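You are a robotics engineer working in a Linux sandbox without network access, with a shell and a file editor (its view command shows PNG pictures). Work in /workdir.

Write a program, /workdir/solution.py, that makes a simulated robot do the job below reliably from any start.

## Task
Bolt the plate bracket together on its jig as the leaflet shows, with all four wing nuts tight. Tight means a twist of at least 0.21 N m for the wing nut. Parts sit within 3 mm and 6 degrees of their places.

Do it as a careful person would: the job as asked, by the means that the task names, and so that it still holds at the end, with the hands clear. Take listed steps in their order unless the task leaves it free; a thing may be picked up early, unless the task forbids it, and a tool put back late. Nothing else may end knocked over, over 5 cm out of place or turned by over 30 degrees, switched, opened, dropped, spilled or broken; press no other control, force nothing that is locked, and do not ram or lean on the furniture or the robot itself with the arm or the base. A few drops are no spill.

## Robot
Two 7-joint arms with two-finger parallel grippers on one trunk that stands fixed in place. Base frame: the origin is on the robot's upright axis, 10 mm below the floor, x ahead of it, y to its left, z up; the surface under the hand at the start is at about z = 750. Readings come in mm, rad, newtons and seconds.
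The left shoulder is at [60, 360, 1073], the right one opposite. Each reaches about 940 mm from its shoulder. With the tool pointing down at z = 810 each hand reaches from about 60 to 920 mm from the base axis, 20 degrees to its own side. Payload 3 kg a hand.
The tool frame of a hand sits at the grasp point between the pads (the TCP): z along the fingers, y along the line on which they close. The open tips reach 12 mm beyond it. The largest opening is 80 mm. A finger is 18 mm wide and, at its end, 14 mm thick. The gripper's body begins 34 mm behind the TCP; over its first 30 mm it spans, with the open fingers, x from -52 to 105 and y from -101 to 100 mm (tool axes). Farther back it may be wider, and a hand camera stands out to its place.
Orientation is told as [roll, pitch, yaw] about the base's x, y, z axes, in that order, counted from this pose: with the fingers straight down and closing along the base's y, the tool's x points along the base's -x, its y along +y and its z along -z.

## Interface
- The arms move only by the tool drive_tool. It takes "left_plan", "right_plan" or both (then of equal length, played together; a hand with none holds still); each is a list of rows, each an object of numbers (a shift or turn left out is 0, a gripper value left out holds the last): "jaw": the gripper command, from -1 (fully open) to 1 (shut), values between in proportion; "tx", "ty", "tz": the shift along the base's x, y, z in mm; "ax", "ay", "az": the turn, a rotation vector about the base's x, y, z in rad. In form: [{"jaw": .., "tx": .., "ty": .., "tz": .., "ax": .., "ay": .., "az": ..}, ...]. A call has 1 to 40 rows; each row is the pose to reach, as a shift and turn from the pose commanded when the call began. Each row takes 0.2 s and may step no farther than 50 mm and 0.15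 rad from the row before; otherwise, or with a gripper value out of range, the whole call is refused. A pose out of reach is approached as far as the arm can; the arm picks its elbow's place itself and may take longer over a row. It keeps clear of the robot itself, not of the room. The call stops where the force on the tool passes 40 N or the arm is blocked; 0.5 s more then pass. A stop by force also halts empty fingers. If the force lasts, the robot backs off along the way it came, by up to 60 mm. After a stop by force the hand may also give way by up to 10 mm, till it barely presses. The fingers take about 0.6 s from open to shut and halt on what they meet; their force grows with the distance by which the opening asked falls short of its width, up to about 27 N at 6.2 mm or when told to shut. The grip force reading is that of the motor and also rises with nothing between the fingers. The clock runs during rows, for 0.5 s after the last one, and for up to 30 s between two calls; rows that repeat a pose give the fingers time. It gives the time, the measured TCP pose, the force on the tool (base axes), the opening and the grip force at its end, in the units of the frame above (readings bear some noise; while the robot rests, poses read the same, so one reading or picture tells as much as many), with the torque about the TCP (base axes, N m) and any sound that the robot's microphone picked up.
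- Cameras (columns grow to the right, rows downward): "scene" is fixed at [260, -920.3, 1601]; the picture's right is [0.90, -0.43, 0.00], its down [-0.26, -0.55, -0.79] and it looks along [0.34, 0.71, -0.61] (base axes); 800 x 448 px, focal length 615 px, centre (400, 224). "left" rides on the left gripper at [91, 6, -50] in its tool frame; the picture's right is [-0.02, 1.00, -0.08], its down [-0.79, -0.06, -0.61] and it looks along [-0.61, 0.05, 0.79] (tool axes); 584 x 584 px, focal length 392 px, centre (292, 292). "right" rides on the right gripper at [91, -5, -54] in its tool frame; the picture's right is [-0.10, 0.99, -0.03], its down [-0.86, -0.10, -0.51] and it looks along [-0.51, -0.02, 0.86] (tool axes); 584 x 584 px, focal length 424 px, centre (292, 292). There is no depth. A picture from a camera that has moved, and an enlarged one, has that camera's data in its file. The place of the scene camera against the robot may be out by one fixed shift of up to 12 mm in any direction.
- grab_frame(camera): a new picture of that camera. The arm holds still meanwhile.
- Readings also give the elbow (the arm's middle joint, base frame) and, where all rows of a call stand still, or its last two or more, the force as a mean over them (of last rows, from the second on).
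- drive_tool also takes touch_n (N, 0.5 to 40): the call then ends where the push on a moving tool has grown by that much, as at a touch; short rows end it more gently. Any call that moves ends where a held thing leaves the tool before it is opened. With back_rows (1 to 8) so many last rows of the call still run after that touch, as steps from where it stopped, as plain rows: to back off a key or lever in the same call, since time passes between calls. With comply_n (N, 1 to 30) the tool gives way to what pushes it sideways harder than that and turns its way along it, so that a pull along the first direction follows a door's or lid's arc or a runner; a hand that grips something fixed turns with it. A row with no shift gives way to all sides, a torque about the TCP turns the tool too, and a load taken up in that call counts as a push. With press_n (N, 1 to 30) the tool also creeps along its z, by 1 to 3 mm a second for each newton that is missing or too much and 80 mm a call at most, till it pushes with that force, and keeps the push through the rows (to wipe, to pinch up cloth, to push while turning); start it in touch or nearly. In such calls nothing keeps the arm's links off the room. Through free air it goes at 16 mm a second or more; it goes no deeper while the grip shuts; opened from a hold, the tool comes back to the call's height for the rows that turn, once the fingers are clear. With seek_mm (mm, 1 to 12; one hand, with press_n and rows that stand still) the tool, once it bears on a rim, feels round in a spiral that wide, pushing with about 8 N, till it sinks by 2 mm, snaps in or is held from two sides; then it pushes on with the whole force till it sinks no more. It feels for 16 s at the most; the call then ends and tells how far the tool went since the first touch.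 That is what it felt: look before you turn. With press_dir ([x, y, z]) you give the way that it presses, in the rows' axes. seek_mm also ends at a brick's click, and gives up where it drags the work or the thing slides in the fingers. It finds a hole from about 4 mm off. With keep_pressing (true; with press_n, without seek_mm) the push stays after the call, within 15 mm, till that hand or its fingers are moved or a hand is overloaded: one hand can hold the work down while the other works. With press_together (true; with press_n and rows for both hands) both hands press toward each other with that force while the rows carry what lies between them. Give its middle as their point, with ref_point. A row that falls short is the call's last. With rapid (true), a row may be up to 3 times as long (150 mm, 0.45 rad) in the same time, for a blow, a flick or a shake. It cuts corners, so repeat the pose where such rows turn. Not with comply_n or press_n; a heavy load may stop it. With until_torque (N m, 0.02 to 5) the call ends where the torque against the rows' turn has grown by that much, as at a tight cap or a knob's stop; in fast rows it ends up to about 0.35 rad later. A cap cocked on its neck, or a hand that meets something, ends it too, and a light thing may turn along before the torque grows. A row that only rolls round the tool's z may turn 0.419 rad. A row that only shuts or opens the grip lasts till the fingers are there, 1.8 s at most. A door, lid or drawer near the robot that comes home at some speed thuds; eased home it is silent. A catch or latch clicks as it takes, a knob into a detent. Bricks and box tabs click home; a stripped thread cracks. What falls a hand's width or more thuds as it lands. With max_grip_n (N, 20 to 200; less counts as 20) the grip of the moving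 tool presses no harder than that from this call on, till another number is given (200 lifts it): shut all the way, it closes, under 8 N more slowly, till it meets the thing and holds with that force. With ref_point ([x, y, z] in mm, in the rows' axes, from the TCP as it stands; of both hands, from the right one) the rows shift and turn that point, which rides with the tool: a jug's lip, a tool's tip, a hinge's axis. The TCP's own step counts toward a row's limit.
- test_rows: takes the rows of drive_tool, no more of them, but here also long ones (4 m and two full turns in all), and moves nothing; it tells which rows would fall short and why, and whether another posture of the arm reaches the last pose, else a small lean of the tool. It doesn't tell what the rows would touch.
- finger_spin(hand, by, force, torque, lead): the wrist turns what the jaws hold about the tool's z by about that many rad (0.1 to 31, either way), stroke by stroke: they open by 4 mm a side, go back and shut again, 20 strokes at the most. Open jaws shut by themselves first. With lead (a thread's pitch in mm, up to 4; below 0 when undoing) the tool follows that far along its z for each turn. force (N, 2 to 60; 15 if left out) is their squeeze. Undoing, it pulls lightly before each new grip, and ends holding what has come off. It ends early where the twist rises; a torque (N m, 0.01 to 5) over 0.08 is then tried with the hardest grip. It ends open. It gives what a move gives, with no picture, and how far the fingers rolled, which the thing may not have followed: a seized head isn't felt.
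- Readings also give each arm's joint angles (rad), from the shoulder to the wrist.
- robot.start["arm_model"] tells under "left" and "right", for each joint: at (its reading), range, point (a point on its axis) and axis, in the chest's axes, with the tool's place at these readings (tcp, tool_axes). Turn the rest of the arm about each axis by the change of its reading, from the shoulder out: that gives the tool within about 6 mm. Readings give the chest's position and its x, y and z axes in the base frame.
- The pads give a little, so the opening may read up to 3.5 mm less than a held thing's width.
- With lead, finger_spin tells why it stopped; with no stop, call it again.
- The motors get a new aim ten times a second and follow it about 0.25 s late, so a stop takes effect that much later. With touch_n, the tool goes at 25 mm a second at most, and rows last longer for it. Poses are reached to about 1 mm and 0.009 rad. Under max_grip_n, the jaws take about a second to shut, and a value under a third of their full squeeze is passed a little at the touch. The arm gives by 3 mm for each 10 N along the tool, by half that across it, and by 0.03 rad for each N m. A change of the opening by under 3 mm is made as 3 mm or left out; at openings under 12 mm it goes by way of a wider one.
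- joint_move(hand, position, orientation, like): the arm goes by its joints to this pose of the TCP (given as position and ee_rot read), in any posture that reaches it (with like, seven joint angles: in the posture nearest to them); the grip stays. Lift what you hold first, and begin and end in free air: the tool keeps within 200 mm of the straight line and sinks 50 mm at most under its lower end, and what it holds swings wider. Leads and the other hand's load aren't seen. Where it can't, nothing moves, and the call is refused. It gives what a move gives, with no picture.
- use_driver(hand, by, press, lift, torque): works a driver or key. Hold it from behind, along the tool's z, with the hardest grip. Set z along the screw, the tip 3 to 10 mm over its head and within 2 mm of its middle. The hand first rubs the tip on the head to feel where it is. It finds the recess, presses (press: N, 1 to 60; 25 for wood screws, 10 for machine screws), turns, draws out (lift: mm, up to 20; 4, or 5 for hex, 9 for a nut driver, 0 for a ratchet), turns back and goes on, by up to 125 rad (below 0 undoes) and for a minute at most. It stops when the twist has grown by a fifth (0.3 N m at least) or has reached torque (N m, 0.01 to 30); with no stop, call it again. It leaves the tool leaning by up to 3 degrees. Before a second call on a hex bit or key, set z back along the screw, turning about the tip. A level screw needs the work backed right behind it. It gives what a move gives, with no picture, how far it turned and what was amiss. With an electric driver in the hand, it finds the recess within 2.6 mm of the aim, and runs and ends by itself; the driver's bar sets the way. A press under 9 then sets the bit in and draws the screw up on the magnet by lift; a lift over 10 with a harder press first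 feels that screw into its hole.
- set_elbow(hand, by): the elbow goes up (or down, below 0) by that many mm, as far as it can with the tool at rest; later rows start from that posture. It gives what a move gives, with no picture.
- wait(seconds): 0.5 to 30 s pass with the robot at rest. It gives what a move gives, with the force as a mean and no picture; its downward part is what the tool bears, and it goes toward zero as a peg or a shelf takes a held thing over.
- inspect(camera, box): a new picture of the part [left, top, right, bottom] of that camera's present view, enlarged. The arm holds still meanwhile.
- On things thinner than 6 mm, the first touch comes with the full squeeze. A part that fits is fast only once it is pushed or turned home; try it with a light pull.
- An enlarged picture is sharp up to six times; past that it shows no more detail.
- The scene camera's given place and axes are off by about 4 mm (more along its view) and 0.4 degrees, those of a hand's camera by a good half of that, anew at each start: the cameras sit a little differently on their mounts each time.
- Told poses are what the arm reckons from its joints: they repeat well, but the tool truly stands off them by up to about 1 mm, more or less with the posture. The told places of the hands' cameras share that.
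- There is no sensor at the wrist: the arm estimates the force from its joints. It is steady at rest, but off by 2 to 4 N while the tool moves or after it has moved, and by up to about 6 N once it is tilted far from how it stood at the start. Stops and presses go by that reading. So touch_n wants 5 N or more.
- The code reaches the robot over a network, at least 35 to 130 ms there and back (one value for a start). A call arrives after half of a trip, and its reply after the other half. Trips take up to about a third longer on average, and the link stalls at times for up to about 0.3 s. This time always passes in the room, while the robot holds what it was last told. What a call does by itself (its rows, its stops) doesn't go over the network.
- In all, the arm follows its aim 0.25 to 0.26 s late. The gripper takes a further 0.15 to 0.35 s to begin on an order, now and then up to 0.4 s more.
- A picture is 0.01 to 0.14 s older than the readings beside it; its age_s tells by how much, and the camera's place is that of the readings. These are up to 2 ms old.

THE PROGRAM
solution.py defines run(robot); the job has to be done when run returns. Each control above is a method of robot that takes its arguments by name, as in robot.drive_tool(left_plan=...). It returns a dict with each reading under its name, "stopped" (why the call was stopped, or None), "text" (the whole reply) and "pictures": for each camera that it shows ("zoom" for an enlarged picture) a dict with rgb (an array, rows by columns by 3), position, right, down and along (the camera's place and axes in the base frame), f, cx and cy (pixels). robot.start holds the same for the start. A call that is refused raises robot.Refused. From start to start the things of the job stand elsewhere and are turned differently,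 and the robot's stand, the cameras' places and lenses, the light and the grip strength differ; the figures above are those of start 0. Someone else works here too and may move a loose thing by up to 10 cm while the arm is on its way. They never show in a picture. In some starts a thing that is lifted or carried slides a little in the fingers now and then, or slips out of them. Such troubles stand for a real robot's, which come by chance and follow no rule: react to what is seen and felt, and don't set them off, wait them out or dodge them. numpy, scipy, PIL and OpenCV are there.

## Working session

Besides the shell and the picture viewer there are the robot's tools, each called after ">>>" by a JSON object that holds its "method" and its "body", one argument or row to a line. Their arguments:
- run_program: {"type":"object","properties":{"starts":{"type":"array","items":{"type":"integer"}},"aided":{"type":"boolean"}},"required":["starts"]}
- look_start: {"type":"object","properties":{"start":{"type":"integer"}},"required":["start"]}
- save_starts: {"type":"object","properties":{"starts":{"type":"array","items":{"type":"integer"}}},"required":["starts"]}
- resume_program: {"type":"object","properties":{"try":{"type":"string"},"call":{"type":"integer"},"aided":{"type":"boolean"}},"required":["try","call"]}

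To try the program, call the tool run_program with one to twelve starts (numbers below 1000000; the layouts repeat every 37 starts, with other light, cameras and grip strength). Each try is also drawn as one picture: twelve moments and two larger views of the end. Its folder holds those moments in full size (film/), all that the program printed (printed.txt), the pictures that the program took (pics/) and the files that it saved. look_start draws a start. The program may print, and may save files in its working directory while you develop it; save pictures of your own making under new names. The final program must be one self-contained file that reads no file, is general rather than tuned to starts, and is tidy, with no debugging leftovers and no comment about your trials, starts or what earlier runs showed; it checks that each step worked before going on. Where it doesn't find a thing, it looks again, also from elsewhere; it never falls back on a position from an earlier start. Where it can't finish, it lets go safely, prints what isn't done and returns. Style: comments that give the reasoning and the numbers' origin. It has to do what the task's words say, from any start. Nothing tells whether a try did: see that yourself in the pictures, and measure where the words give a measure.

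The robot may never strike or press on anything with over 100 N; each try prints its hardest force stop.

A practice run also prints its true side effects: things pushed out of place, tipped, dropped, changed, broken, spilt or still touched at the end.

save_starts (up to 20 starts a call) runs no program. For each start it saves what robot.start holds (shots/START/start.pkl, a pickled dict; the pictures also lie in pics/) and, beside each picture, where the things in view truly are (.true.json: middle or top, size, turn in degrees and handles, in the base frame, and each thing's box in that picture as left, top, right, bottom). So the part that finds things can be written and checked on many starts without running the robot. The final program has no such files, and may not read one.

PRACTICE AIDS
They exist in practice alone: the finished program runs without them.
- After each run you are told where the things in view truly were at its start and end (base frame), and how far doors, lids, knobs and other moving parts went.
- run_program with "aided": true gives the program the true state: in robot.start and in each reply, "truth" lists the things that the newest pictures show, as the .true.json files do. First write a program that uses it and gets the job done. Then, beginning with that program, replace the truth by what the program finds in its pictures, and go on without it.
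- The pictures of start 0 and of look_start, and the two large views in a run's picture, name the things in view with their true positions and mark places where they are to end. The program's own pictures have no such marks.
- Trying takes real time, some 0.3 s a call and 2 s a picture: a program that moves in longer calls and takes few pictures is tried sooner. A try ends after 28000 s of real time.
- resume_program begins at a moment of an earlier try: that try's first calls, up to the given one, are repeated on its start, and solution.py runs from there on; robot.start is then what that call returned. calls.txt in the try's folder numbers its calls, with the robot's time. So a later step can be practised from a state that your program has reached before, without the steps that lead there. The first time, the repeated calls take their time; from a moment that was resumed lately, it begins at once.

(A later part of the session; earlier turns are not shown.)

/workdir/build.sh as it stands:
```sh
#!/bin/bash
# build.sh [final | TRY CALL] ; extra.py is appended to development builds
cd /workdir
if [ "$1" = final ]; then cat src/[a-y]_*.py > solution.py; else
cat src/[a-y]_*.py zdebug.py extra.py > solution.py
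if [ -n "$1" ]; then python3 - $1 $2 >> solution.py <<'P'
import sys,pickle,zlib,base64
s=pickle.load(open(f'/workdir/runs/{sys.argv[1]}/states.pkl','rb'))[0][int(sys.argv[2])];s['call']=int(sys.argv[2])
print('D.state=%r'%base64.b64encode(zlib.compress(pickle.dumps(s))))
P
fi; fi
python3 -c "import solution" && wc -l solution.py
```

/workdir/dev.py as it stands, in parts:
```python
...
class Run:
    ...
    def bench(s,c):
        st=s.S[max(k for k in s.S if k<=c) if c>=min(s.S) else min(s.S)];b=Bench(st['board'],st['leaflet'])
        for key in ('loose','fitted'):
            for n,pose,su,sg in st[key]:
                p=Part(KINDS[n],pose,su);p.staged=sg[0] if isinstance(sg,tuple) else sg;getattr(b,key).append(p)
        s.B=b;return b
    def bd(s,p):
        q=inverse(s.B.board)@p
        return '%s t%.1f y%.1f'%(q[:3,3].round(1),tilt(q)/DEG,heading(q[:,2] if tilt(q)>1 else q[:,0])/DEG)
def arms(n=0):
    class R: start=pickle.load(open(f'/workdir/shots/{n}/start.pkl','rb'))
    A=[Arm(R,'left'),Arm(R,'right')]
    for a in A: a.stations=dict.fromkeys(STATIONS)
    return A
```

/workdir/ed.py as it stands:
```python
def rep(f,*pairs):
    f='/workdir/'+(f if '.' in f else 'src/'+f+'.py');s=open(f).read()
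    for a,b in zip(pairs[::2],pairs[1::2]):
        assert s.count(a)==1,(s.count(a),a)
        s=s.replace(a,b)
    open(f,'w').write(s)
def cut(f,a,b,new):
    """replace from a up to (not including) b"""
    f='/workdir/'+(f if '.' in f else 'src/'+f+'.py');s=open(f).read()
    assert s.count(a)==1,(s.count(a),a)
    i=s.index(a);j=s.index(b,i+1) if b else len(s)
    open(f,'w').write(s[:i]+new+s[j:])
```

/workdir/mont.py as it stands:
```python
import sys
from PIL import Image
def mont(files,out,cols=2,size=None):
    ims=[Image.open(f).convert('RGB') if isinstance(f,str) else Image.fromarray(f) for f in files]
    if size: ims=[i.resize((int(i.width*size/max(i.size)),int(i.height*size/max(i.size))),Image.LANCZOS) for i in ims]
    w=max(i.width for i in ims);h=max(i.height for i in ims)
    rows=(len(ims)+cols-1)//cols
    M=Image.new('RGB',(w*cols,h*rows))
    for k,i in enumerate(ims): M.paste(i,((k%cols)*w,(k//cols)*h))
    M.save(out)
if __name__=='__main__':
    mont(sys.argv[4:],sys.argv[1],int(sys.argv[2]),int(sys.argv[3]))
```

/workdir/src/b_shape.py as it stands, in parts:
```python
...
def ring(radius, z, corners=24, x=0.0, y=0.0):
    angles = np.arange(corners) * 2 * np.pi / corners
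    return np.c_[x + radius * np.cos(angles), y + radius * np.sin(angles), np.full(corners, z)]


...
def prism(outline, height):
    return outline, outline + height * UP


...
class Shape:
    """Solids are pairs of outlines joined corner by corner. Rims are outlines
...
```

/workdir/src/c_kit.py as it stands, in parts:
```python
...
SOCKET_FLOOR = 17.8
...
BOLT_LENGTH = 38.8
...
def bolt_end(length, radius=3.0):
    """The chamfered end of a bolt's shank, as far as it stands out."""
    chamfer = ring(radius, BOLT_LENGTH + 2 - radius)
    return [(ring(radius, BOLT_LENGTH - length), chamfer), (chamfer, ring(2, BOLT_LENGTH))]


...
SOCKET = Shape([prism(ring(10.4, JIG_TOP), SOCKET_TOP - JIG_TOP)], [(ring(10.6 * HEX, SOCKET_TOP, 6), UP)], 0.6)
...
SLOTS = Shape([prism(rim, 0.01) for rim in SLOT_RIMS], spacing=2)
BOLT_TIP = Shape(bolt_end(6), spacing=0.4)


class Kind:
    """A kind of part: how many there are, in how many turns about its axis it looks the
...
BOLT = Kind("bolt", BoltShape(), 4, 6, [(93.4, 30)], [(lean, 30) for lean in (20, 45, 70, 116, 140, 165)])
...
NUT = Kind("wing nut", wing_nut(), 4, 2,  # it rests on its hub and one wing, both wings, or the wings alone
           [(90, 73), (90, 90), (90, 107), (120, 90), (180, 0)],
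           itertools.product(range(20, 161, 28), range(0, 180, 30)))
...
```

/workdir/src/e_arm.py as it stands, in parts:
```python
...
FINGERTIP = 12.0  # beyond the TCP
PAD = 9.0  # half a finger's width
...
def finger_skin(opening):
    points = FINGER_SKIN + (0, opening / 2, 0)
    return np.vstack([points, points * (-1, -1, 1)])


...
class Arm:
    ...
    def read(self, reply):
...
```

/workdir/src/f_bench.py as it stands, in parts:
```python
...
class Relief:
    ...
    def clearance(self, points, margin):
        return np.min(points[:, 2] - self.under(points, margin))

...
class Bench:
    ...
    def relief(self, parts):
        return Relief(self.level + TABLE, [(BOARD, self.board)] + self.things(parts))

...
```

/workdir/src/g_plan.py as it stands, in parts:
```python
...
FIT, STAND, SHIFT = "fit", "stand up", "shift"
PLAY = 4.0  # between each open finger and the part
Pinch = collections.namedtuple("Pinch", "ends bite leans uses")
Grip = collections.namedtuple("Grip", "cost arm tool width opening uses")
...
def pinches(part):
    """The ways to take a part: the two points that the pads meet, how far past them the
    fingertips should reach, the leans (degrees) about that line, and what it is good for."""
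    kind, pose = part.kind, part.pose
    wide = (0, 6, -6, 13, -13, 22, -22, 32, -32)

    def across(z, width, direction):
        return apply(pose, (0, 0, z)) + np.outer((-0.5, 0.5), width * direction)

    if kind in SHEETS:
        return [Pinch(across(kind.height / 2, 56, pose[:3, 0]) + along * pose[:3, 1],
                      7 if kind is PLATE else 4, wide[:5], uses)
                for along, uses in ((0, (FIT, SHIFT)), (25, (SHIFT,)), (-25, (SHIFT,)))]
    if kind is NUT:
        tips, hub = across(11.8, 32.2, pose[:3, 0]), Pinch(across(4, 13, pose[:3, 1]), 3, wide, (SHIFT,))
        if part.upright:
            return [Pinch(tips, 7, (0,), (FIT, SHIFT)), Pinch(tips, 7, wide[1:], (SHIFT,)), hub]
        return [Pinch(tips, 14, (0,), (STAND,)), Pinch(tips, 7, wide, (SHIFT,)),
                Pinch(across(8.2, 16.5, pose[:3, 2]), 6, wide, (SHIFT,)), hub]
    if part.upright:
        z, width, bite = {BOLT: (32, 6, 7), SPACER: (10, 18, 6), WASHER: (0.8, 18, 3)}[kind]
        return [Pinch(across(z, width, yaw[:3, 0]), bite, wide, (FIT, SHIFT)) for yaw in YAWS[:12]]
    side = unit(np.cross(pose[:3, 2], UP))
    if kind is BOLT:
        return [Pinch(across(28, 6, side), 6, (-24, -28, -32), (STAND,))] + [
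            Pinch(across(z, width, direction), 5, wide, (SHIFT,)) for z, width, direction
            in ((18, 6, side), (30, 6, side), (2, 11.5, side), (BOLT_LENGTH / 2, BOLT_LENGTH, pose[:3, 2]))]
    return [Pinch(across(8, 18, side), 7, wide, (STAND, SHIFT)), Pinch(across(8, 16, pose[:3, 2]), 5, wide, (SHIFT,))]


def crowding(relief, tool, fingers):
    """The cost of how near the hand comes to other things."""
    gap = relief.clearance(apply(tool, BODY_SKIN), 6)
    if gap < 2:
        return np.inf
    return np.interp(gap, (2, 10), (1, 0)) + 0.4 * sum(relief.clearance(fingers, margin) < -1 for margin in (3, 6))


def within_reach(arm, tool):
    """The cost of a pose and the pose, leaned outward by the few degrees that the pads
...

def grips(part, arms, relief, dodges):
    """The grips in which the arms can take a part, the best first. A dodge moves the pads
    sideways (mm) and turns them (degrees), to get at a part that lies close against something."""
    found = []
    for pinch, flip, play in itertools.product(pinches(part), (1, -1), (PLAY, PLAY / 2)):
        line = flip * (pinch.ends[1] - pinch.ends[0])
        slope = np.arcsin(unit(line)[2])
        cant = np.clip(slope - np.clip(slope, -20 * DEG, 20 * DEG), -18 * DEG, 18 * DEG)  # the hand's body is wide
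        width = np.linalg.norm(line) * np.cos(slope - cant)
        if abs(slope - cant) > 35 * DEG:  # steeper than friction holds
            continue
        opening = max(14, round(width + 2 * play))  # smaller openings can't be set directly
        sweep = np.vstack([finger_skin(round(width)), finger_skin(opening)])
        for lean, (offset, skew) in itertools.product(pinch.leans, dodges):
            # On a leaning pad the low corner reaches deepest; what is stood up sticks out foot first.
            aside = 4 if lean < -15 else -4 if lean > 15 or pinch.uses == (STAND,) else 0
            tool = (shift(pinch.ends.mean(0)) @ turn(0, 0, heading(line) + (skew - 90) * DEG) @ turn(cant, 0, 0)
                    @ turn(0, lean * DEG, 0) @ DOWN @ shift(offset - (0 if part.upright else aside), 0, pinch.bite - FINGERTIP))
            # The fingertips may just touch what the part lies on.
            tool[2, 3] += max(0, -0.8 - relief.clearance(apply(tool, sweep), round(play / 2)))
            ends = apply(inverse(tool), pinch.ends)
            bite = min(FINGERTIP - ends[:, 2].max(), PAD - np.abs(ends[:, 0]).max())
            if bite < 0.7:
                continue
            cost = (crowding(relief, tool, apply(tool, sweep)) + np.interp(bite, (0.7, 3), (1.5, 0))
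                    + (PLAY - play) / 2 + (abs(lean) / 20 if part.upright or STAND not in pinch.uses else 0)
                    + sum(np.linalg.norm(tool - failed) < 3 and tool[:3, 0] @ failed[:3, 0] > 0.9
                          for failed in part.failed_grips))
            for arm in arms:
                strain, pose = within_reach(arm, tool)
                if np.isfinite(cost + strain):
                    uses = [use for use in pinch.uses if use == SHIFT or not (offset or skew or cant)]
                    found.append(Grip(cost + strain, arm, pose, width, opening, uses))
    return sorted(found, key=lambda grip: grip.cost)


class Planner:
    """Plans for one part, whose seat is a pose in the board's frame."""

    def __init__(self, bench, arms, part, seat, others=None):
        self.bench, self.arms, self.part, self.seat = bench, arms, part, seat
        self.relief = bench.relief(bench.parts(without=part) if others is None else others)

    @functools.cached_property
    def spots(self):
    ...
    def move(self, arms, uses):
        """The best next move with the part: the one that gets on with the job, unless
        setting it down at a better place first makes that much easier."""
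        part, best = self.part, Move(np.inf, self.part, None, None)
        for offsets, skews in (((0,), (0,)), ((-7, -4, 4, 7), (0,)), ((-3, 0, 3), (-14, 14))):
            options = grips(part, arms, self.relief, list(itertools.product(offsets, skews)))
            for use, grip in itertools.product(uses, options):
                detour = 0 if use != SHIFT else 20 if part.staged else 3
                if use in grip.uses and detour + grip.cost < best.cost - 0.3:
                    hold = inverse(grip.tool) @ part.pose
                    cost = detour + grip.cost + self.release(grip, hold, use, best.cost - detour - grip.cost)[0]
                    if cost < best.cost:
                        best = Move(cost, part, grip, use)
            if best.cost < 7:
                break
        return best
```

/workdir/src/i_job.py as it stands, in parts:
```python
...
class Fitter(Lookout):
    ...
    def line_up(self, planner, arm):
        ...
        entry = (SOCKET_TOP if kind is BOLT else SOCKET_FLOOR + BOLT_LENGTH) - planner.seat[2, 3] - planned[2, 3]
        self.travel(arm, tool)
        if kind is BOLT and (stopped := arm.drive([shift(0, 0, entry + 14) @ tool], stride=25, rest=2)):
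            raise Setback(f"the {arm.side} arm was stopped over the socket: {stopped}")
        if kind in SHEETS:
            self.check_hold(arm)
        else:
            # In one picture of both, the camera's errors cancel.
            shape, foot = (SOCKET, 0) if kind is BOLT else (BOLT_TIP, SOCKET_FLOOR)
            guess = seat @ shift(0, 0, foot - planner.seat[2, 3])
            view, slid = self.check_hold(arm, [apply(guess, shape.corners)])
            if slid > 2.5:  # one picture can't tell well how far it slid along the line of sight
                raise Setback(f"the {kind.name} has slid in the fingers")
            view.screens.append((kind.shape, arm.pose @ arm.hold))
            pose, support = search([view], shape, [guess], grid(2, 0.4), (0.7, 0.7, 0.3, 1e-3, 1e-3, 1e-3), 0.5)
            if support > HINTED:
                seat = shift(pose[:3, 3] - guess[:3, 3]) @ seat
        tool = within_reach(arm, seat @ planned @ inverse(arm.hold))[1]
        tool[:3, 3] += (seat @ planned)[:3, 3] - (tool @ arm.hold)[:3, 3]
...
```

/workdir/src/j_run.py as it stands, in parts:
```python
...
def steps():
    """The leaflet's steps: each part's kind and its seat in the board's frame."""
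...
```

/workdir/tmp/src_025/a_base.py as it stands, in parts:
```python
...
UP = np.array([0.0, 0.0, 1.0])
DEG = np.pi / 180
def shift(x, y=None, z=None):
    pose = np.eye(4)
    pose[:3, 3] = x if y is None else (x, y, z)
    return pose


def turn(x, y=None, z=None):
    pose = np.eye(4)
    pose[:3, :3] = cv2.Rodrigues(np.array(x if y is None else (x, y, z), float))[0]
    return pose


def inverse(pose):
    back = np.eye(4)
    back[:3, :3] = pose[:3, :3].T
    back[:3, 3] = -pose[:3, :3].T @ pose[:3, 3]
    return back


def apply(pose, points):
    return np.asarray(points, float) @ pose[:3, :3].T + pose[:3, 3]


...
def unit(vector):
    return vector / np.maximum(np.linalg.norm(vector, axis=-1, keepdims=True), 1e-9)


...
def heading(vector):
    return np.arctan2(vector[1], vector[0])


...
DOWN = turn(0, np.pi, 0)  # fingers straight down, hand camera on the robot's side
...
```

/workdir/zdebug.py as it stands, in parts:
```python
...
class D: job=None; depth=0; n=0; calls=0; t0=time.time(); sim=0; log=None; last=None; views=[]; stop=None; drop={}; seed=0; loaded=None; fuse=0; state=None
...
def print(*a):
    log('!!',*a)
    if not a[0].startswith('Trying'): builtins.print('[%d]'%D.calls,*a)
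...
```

>>> {"method": "resume_program", "body": {
  "try": "025_start37",
  "call": 595
}}

```text
start 37: the program ran to its end; ended at 2053 s after 452 calls; force stops 0; side effects: none; picture: runs/027_start37/film.png
truly, at the start (base frame, mm): slim bracket plate middle [661.0, 45.0, 768.0], turned 86.0 degrees; grey felt liner middle [779.0, 233.0, 769.0], turned 168.0 degrees; slim bracket plate middle [787.0, 346.0, 768.0], turned 180.0 degrees; long bolt middle [781.0, -261.0, 772.0], turned 5.0 degrees; white spacer middle [776.0, -341.0, 760.0], turned 27.0 degrees; wide washer middle [694.0, -132.0, 763.0], turned -75.0 degrees; long bolt middle [838.0, -283.0, 772.0], turned -4.0 degrees; white spacer middle [585.0, -257.0, 760.0], turned -120.0 degrees; wide washer middle [688.0, -190.0, 763.0], turned 97.0 degrees; long bolt middle [589.0, -180.0, 772.0], turned 27.0 degrees; white spacer middle [864.0, -148.0, 760.0], turned 98.0 degrees; wide washer middle [682.0, -248.0, 763.0], turned 72.0 degrees; long bolt middle [738.0, -106.0, 772.0], turned -83.0 degrees; white spacer middle [843.0, -336.0, 760.0], turned -103.0 degrees; wide washer middle [676.0, -304.0, 763.0], turned -98.0 degrees; wing nut middle [599.0, -332.0, 759.0], turned 22.0 degrees
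truly, at the end (base frame, mm): slim bracket plate middle [796.0, 28.0, 776.0], turned 84.0 degrees; grey felt liner middle [796.0, 28.0, 780.0], turned 84.0 degrees; slim bracket plate middle [796.0, 28.0, 800.0], turned 84.0 degrees; white spacer middle [787.0, -61.0, 790.0], turned 38.0 degrees; wide washer middle [787.0, -61.0, 802.0], turned 92.0 degrees; long bolt middle [787.0, -61.0, 790.0], turned -158.0 degrees; wing nut middle [799.0, 58.0, 813.0], turned -105.0 degrees; wing nut middle [787.0, -61.0, 813.0], turned 39.0 degrees; wing nut middle [793.0, -1.0, 813.0], turned -159.0 degrees; wing nut middle [538.0, -224.0, 751.0], turned 123.0 degrees; label middle [669.0, -677.0, 819.0], turned -96.0 degrees; label feeder middle [709.0, -681.0, 781.0], turned -96.0 degrees; mailer left inner wall middle [630.0, -830.0, 745.0], turned to -0.0 degrees (shut 90.0, open 0.0); mailer left wall top middle [630.0, -864.0, 745.0], turned to -0.0 degrees (shut 90.0, open 0.0); mailer left front ear middle [543.0, -908.0, 745.0], turned to -0.0 degrees (shut 90.0, open 0.0)
truly, parts that move: mailer left inner wall turns from 90 (shut) to 0 (open) degrees: -0 at the start, -0 to -0 on the way, -0 at the end; mailer left wall top turns from 90 (shut) to 0 (open) degrees: -0 at the start, -0 to -0 on the way, -0 at the end; mailer left front ear turns from 90 (shut) to 0 (open) degrees: -0 at the start, -0 to -0 on the way, -0 at the end
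[1045] Not finished: too many tries have failed. Parts still to fit: {'wing nut': 1}. Wing nuts tight: 0 of 4.
[1047] fitted 18 real 1297
```

```bash
cd /workdir && W=190 ./lg 027 37 595 680 "lower\|measure"; echo ...; W=170 ./lg 027 37 680 1047 "lower\|stroke\|until_torq\|check_hold" | tail -42; ./tr 027 37 630 645
```

```text
597 choose wing nut [-90. 50.2]
597 move -> fit wing nut at [-184.4 -179.7 0.26] t2.3 y107.6 cost 0.8 grip 0.1 R [-184.0 -180.1 17.05] lean0 roll168
602 move -> fit wing nut at [-185.0 -180.0 0.04] t0.4 y106.9 cost 0.8 grip 0.0 R [-185.1 -180.0 16.84] lean0 roll-12
608 pick -> w 31.7 hold [0.0 -0.0 17.06]
610 check_hold -> [0.3 0.5 0.82] [-0.1 0.2 -0.55] [0.85]
611 line_up -> part at [0.2 -89.6 59.96] t0.4 y-78.8 [0.85, 0.58]
619 . {'until_torque': 0.45} F [-2.1, -0.7, -2.4] T [0.13, -0.11, -0.11] w 13.7 at [0.7 -88.8 77.34] 
620 stroke -> False seen ['[-0.2 -89.0 54.94] t0.6 y41.4'] [0.82] now [0.5 -89.2 54.62] t0.0 y-41.7
624 . {'until_torque': 0.45} F [-2.1, 0.6, -2.4] T [-0.12, 0.01, -0.25] w 14.0 at [1.0 -89.0 77.14] 
625 stroke -> False seen ['[0.5 -89.7 54.62] t0.4 y149.7'] [0.84] now [0.5 -89.2 54.12] t0.0 y-30.3
629 . {'until_torque': 0.45} F [-1.3, -0.1, -1.2] T [-0.03, 0.01, -0.33] w 14.4 at [0.4 -88.9 76.44] 
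630 stroke -> False seen ['[0.8 -89.8 54.07] t0.7 y162.0'] [0.84] now [0.5 -89.2 53.62] t0.0 y-18.0
634 . {'until_torque': 0.45} F [-1.0, 0.6, -3.4] T [-0.2, 0.03, -0.1] w 14.4 at [0.9 -89.7 76.34] 
635 stroke -> False seen ['[0.5 -89.4 53.67] t0.4 y175.4'] [0.87] now [0.5 -89.2 53.12] t0.0 y-4.6
639 . {'until_torque': 0.45} F [-0.1, -1.8, -2.5] T [0.14, 0.14, -0.08] w 14.0 at [0.5 -89.6 75.64] 
640 stroke -> False seen ['[0.5 -89.4 53.11] t0.2 y179.5'] [0.8] now [0.5 -89.2 52.62] t0.0 y-0.5
644 . {'until_torque': 0.45} F [0.4, -0.6, -1.2] T [-0.01, 0.02, -0.17] w 14.4 at [0.6 -88.8 74.74] 
645 stroke -> False seen ['[0.4 -89.2 52.69] t0.3 y12.6'] [0.8] now [0.5 -89.2 52.12] t0.0 y-167.4
649 . {'until_torque': 0.45} F [0.3, -0.2, -1.2] T [-0.04, 0.18, -0.19] w 14.0 at [0.4 -89.2 74.54] 
650 stroke -> False seen ['[0.8 -89.1 52.15] t0.2 y26.4'] [0.83] now [0.5 -89.2 51.62] t0.0 y-153.6
650 fit -> ['[0.8 -89.1 52.15] t0.2 y26.4'] [0.83]
650 choose wing nut [-90. 50.2]
654 note_fitted -> wing nut 16 real 243
654 choose wing nut [-30. 50.2]
654 move -> stand up wing nut at [-160.0 -370.0 6.46] t90.0 y24.8 cost 2.7 grip 0.0 R [-153.4 -384.3 11.22] lean0 roll107
654 move -> stand up wing nut at [-207.2 -323.5 6.5 ] t89.8 y58.5 cost 2.6 grip 0.0 R [-193.7 -331.8 11.22] lean0 roll134
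654 move -> none
658 move -> stand up wing nut at [-209.1 -325.6 6.6 ] t90.2 y58.1 cost 3.3 grip 0.6 R [-195.7 -333.9 11.22] lean0 roll133
664 pick -> w 30.2 hold [-15.3 -0.0 5.09]
666 check_hold -> [0.1 0.4 1.58] [-1.9 0.3 0.42] [0.83]
668 survey 
668 survey -> ['wing nut']
668 survey 
671 identify -> [-186.8 0.2 8.34] wing nut [-187.2 0.4 0.44] t1.2 y116.4 [0.73]
671 survey -> []
671 choose wing nut [-30. 50.2]
671 move -> stand up wing nut at [-160.0 -370.0 6.46] t90.0 y24.8 cost 3.9 grip 0.0 R [-153.4 -384.3 11.22] lean0 roll107
671 move -> none
671 move -> shift wing nut at [-187.2 0.4 0.13] t1.2 y116.4 cost 3.0 grip 0.0 L [-187. 0.5 16.93] lean0 roll50
677 move -> shift wing nut at [-186.9 0.2 0.12] t1.1 y116.3 cost 3.0 grip 0.0 L [-186.8 0.0 16.92] lean0 roll50
...
1020 measure -> right [-235.7 -282.9 -3.1 ] t80.8 y128.7 [0.85]
1020 survey -> []
1020 choose wing nut [90. 50.2]
1020 move -> none
1020 move -> none
1020 !! Trying again: no wing nut was found that can be taken.
1021 survey 
1021 survey -> ['wing nut']
1021 survey 
1024 identify -> [-233.2 -280.0 -1.1 ] wing nut [-235.3 -282.5 -2.67] t81.4 y128.2 [0.76]
1028 measure -> right [-235.5 -282.6 -3.38] t80.2 y128.4 [0.8]
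1028 survey -> []
1028 choose wing nut [90. 50.2]
1028 move -> none
1028 move -> none
1028 !! Trying again: no wing nut was found that can be taken.
1029 survey 
1029 survey -> ['wing nut']
1029 survey 
1032 identify -> [-231.0 -279.1 -1.21] wing nut [-235.1 -282.3 -2.5 ] t80.5 y128.8 [0.81]
1036 measure -> right [-235.6 -282.7 -3.51] t80.5 y128.5 [0.84]
1036 survey -> []
1036 choose wing nut [90. 50.2]
1036 move -> none
1036 move -> none
1036 !! Trying again: no wing nut was found that can be taken.
1037 survey 
1037 survey -> ['wing nut']
1037 survey 
1040 identify -> [-235.2 -277.9 -0.98] wing nut [-236.0 -282.5 -1.32] t82.2 y131.2 [0.86]
1040 survey -> []
1040 choose wing nut [90. 50.2]
1040 move -> none
1044 measure -> right [-235.7 -282.7 -4.15] t80.1 y128.5 [0.81]
1044 move -> none
1044 !! Trying again: the wing nut can't be taken as it lies.
1045 choose wing nut [90. 50.2]
1045 move -> none
1045 move -> none
1045 !! Trying again: no wing nut was found that can be taken.
1045 !! Not finished: too many tries have failed. Parts still to fit: {'wing nut': 1}. Wing nuts tight: 0 of 4.
1047 !! fitted 18 real 1297
630 1203.3 r at [0.9 -89.5 86.3] r-57 err [-0.4 0.2 -0.2] [0.1 -0.1 -0.1] F [-0.6 -0.7 -1.8] -0.17 w 20.2 
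631 1206.1 r at [0.3 -89.2 86.7] r134 err [0.2 -0.1 -0.6] [-0. -0.1 -0.4] F [-3.1 -1.7 -0.3] -0.15 w 14.4 
633 1208.1 r at [0.2 -89.1 76. ] r147 err [0.3 -0.2 -0.4] [0. -0. -0.3] F [-0.1 0. 0.3] -0.11 w 14.4 
634 1211.3 r at [1. -89.8 76.3] r-59 err [-0.4 0.5 -0.7] [-0. 0.2 -0.3] F [-1. 0.6 -3.4] -0.1 w 14.4 
635 1212.7 r at [0.5 -89.5 86.1] r-43 err [-0. 0.2 -0.5] [-0.1 0.1 -0.2] F [-0.4 -1.1 -1.4] -0.32 w 20.5 
636 1215.4 r at [0. -89.5 86.1] r147 err [0.5 0.1 -0.5] [-0.1 0. -0.2] F [-1.6 -0.4 -0.8] -0.18 w 14.4 
638 1217.2 r at [0.4 -89.5 75.6] r151 err [0.1 0.2 -0.5] [-0.1 0. -0.1] F [-0.7 0.2 -1.2] -0.01 w 14.4 
639 1219.9 r at [0.5 -89.6 75.6] r-55 err [-0. 0.3 -0.5] [0.1 -0.1 -0.2] F [-0.1 -1.8 -2.5] -0.08 w 14.0 
640 1221.3 r at [0.4 -89.1 85.1] r-39 err [0.1 -0.2 -0. ] [0.1 0.1 -0.2] F [-1.7 -1.6 -2.6] -0.2 w 20.2 
641 1224.0 r at [0.4 -89.4 85.4] r151 err [0.1 0.1 -0.3] [-0.1 -0.1 -0.1] F [-1.1 -0.9 -2. ] -0.09 w 14.0 
643 1226.0 r at [0.4 -89.1 75. ] r164 err [0.1 -0.2 -0.4] [-0.1 -0. -0.2] F [-1. 0.1 -2.8] 0.01 w 14.0 
644 1228.8 r at [0.7 -88.9 74.7] r-42 err [-0.2 -0.4 -0.1] [-0.1 0.2 -0.3] F [0.4 -0.6 -1.2] -0.17 w 14.4 
645 1230.1 r at [0.6 -89.7 85. ] r-26 err [-0.1 0.4 -0.4] [-0.1 0.2 0.1] F [-1.5 -0.2 -1.3] -0.26 w 20.2 
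```

```bash
cd /workdir && W=190 ./lg 027 37 664 671; grep '!!' runs/027_start37/log.txt | head -5; python3 mont.py tmp/a.png 3 500 runs/027_start37/d1042.jpg runs/027_start37/d1044.jpg runs/027_start37/d1040.jpg
```

```text
664 pick -> w 30.2 hold [-15.3 -0.0 5.09]
666 check_hold -> [0.1 0.4 1.58] [-1.9 0.3 0.42] [0.83]
667 . {} F [0.2, -3.1, -1.1] T [0.18, -0.01, -0.02] w 0.0 at [-181.9 0.4 34.56] ['stopped in row 4 (right hand): the held thing left the tool
667 !! Trying again: the right arm was stopped on its way down: stopped in row 4 (right hand): the held thing left the tool
668 survey 
668 survey -> ['wing nut']
668 survey 
671 identify -> [-186.8 0.2 8.34] wing nut [-187.2 0.4 0.44] t1.2 y116.4 [0.73]
671 survey -> []
671 choose wing nut [-30. 50.2]
671 move -> stand up wing nut at [-160.0 -370.0 6.46] t90.0 y24.8 cost 3.9 grip 0.0 R [-153.4 -384.3 11.22] lean0 roll107
671 move -> none
671 move -> shift wing nut at [-187.2 0.4 0.13] t1.2 y116.4 cost 3.0 grip 0.0 L [-187. 0.5 16.93] lean0 roll50
 667 1279.0  !! Trying again: the right arm was stopped on its way down: stopped in row 4 (right hand): the held thing left the tool; the commanded pose is now the measured one.
 710 1372.2  !! Trying again: the wing nut isn't seen on its bolt.
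 719 1389.9  !! Trying again: no wing nut is where one was seen.
 947 1852.6  !! Trying again: no wing nut was found that can be taken.
 970 1914.8  !! Trying again: no wing nut was found that can be taken.
```

View /workdir/tmp/a.png

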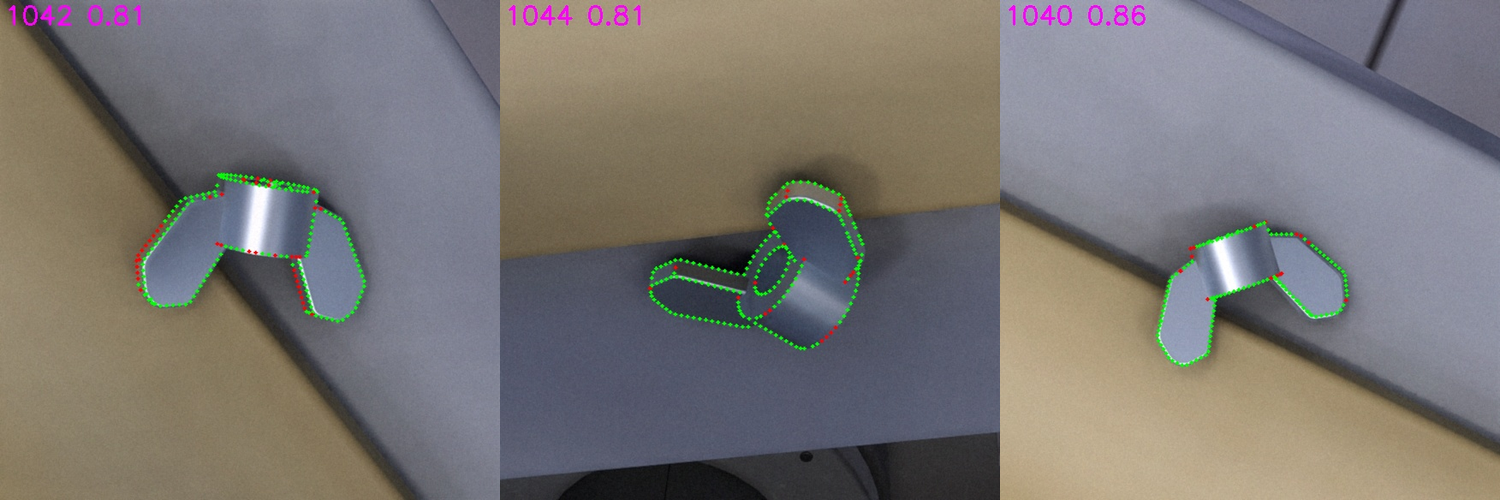

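```bash
cd /workdir && W=190 ./lg 027 37 690 730; ./tr 027 37 702 711; python3 mont.py tmp/a.png 3 500 $(ls runs/027_start37/d07{0,1,2}*.jpg | head -6)
```

```text
690 identify -> [-120.8 -0.1 8.6 ] wing nut [-120.4 -0.2 0.12] t0.5 y115.7 [0.76]
690 choose wing nut [-30. 50.2]
690 move -> fit wing nut at [-120.4 -0.2 0.06] t0.5 y115.7 cost 3.6 grip 0.0 R [-120.5 -0.2 16.86] lean0 roll-13
695 measure -> right [-120.9 0.1 -0.65] t0.2 y116.0 [0.74]
695 move -> fit wing nut at [-120.9 0.1 0.02] t0.2 y116.0 cost 3.6 grip 0.0 R [-121. 0.0 16.82] lean0 roll-13
699 lower -> 0.4 R [-121. 0.0 16.82] lean0 roll-13
701 pick -> w 31.3 hold [-0.1 -0.0 16.97]
703 check_hold -> [0.1 -0.2 0.12] [0.6 -0.3 0.02] [0.89]
704 line_up -> part at [1.7 -27.8 59.47] t6.0 y-74.7 [0.89, 0.62]
710 !! Trying again: the wing nut isn't seen on its bolt.
711 check_stack 
715 measure -> right [-0.0 -89.1 52.08] t0.4 y-136.3 [0.77]
715 choose wing nut [-30. 50.2]
719 measure -> right None [0.22]
719 !! Trying again: no wing nut is where one was seen.
720 check_stack 
724 measure -> right [-0.0 -89.1 52.37] t0.7 y-135.7 [0.78]
724 survey 
724 survey -> ['wing nut']
724 survey 
727 identify -> [-13.6 -14.3 56.11] wing nut [-13.4 -20.0 58.37] t124.3 y-126.8 [0.81]
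727 survey -> []
727 choose wing nut [-30. 50.2]
727 move -> stand up wing nut at [-13.4 -20.0 57.59] t124.3 y-126.8 cost 4.6 grip 1.1 L [-24.3 -11.5 58.99] lean0 roll-17
702 1360.5 r at [0.5 -30.4 96.4] r163 err [-0.3 0.5 0.1] [-0.2 -0.2 -0.1] F [-0.4 -2.7 -1.4] 0.01 w 31.3 
704 1362.0 r at [0.2 -28.9 76.5] r163 err [0.2 -0.5 -0.5] [0. -0. -0.1] F [-1. -2.2 -2.8] -0.04 w 31.3 
705 1363.6 r at [0.4 -28.9 73.4] r163 err [-0. -0.5 -1.4] [0. -0. -0.1] F [-1.4 -2.9 -0.2] 0.02 w 31.3 
706 1367.5 r at [0.6 -29.8 73. ] r-85 err [-0.1 0.4 -1.7] [-0. -0. 0.2] F [-1.3 0.1 0.7] -0.18 w 31.3 
707 1368.9 r at [0.2 -30. 71.2] r-85 err [0.3 0.6 0.1] [-0.1 -0.1 -0. ] F [0. 0.3 -2.1] -0.13 w 40.3 
708 1370.5 r at [0.4 -29.5 94.8] r-85 err [0.1 0.1 -0.1] [-0.1 -0.1 -0. ] F [-0.1 -1.5 -2.1] -0.24 w 40.3 
709 1372.2 r at [0.2 -29.8 95.1] r5 err [0.3 0.4 -0.4] [-0.1 0.2 -0.2] F [-2. -1.4 -1.5] -0.24 w 14.4 
711 1373.4 r at [0.1 -29.8 94.7] r5 err [0.4 0.4 0. ] [-0.1 0.2 -0.1] F [-1.9 -1.2 -1.6] -0.25 w 14.4 
```

View /workdir/tmp/a.png

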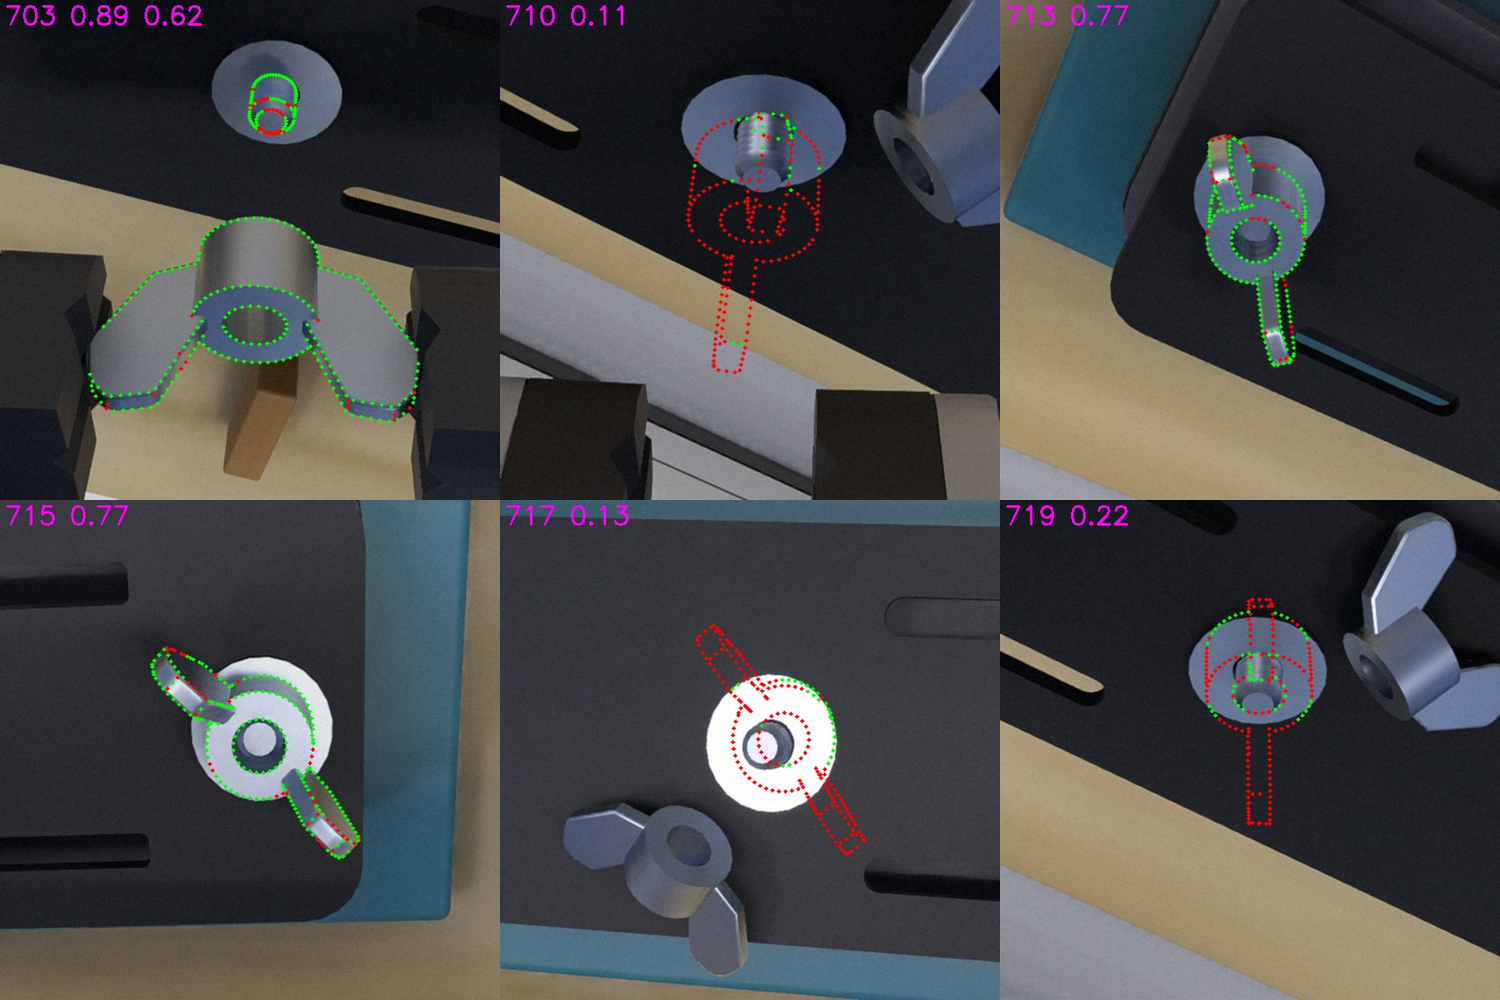

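```bash
cd /workdir && cat > p1.py <<'E'
from ed import *
rep('c_kit','''BOLT_TIP = Shape(bolt_end(6), spacing=0.4)
''','''BOLT_TIP = Shape(bolt_end(6), spacing=0.4)
# Bolt and washer are of one metal, so the bolt's end alone is hard to make out on it.
BOLT_IN_WASHER = Shape(bolt_end(6.4) + [prism(ring(9, BOLT_LENGTH - 8), 1.6)], [(ring(3.3, BOLT_LENGTH - 6.4), UP)], 0.5)
''')
rep('i_job','''            shape, foot = (SOCKET, 0) if kind is BOLT else (BOLT_TIP, SOCKET_FLOOR)
            guess = seat @ shift(0, 0, foot - planner.seat[2, 3])
''','''            shape = {BOLT: SOCKET, NUT: BOLT_IN_WASHER}.get(kind, BOLT_TIP)
            guess = seat @ shift(0, 0, (0 if kind is BOLT else SOCKET_FLOOR) - planner.seat[2, 3])
''')
rep('g_plan','''Pinch(tips, 7, wide, (SHIFT,)),
                Pinch(across(8.2, 16.5, pose[:3, 2]), 6, wide, (SHIFT,)), hub]
''','''Pinch(tips, 7, wide, (SHIFT,)), hub] + [
            Pinch(across(8.2, 16.5, pose[:3, 2]) + along * pose[:3, 0], 6, wide, (SHIFT,)) for along in (-7, 7)]
''')
cut('g_plan','def grips(','class Planner','''def grips(part, arms, relief, dodges):
    """The grips in which the arms can take a part, the best first. To get at a part that lies
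    against or across something, a dodge moves the pads sideways (mm), turns them (degrees),
    or cants the hand along with the part's slope (by up to so many degrees)."""
    found = []
    for pinch, flip, play, dodge in itertools.product(pinches(part), (1, -1), (PLAY, PLAY / 2), dodges):
        offset, skew, cant = np.multiply(dodge, (1, DEG, DEG))
        line = flip * (pinch.ends[1] - pinch.ends[0])
        slope = np.arcsin(unit(line)[2])
        cant = np.clip(slope, -cant, cant)
        if abs(slope - cant) > 32 * DEG:  # steeper than friction holds
            continue
        width = np.linalg.norm(line) * np.cos(slope - cant)
        opening = max(14, round(width + 2 * play))  # smaller openings can't be set directly
        sweep = np.vstack([finger_skin(round(width)), finger_skin(opening)])
        square = shift(pinch.ends.mean(0)) @ turn(0, 0, heading(line) + skew - np.pi / 2) @ turn(cant, 0, 0)
        uses = [use for use in pinch.uses if use == SHIFT or not any(dodge)]
        for lean in pinch.leans if uses else ():
            # On a leaning pad the low corner reaches deepest; what is stood up sticks out foot first.
            aside = 0 if part.upright else 4 if lean < -15 else -4 if lean > 15 or pinch.uses == (STAND,) else 0
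            tool = square @ turn(0, lean * DEG, 0) @ DOWN @ shift(offset - aside, 0, pinch.bite - FINGERTIP)
            # The fingertips may just touch what the part lies on.
            tool[2, 3] += max(0, -0.8 - relief.clearance(apply(tool, sweep), round(play / 2)))
            ends = apply(inverse(tool), pinch.ends)
            bite = min(FINGERTIP - ends[:, 2].max(), PAD - np.abs(ends[:, 0]).max())
            if bite < 0.7:
                continue
            cost = (crowding(relief, tool, apply(tool, sweep)) + np.interp(bite, (0.7, 3), (1.5, 0))
                    + np.interp(abs(slope - cant) / DEG, (20, 32), (0, 4))
                    + (PLAY - play) / 2 + (abs(lean) / 20 if part.upright or STAND not in pinch.uses else 0)
                    + sum(np.linalg.norm(tool - failed) < 3 and tool[:3, 0] @ failed[:3, 0] > 0.9
                          for failed in part.failed_grips))
            for arm in arms:
                strain, pose = within_reach(arm, tool)
                if np.isfinite(cost + strain):
                    found.append(Grip(cost + strain, arm, pose, width, opening, uses))
    return sorted(found, key=lambda grip: grip.cost)


''')
rep('g_plan','''        for offsets, skews in (((0,), (0,)), ((-7, -4, 4, 7), (0,)), ((-3, 0, 3), (-14, 14))):
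            options = grips(part, arms, self.relief, list(itertools.product(offsets, skews)))
''','''        for dodges in DODGES:
            options = grips(part, arms, self.relief, dodges)
''','''Pinch = coll''','''DODGES = ([(0, 0, 0)], [(0, 0, 10), (0, 0, 18)], list(itertools.product((-7, -4, 4, 7), (0,), (0, 18))),
          list(itertools.product((-3, 0, 3), (-14, 14), (0, 18))))  # tried in turn; see grips
Pinch = coll''')
E
python3 p1.py; cat > t7.py <<'E'
exec(open('/workdir/dev.py').read())
A=arms(0)
for a in sys.argv[1:]:
    name,c,k=a.split(':');r=Run(name);b=r.bench(int(c));seat=list(steps())[len(b.fitted)][1]
    for p in b.loose:
        if p.kind.name.endswith(k):
            t=time.time();m=Planner(b,A,p,seat).move(A,(FIT,STAND,SHIFT));print(r.bd(p.pose),'->',m.use,round(m.cost,2),m.grip and (m.grip.arm.side,m.grip.width.round(1),r.bd(m.grip.tool)),round(time.time()-t,1))
E
python3 t7.py 027_start37:1045:nut 025_start40:340:plate 025_start48:440:nut 025_start48:470:nut
```

```text
[-235.7 -282.8   -4.2] t80.1 y42.9 -> shift 6.79 ('right', np.float64(16.5), '[-227.5 -282.    11.3] t163.7 y-10.4') 0.7
[-41.1  24.6   7.1] t28.1 y0.2 -> None inf None 0.1
[ -30.9 -371.7    6.5] t89.6 y30.5 -> shift 4.38 ('right', np.float64(16.5), '[ -20.3 -373.6   12.6] t180.0 y8.6') 0.8
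[-113.8 -172.7    6.5] t89.8 y-176.7 -> stand up 2.72 ('left', np.float64(32.2), '[-129.6 -173.6   11.2] t180.0 y8.6') 3.1
[89.9 22.3  6.5] t89.6 y-98.9 -> shift 6.85 ('left', np.float64(16.5), '[81.7 15.2 11.8] t179.0 y-14.4') 0.8
[-198.5 -116.8    9.7] t121.4 y-59.4 -> stand up 3.17 ('right', np.float64(32.2), '[-191.3 -128.9   11.2] t180.0 y8.6') 2.0
[ -30.9 -371.7    6.5] t89.6 y30.5 -> shift 4.38 ('right', np.float64(16.5), '[ -20.3 -373.6   12.6] t180.0 y8.6') 0.8
[-185.5 -180.8    0.1] t0.7 y74.2 -> fit 0.04 ('left', np.float64(32.2), '[-185.4 -180.6   16.9] t180.0 y8.6') 0.1
[89.9 22.3  6.5] t89.6 y-98.9 -> shift 6.84 ('left', np.float64(16.5), '[81.7 15.2 11.8] t179.0 y-14.4') 0.8
[-198.5 -116.8    9.7] t121.4 y-59.4 -> stand up 3.17 ('right', np.float64(32.2), '[-191.3 -128.9   11.2] t180.0 y8.6') 1.9
```

```bash
cd /workdir && cat > extra.py <<'E'
D.stop=lambda j,k,s: D.sim>3000
D.drop={'bolt':.3,'plate':.4,'liner':.4,'spacer':.3,'washer':.3,'wing nut':.2}
Fitter.stroke=lambda *a:True
E
./build.sh
```

```text
2013 solution.py
```

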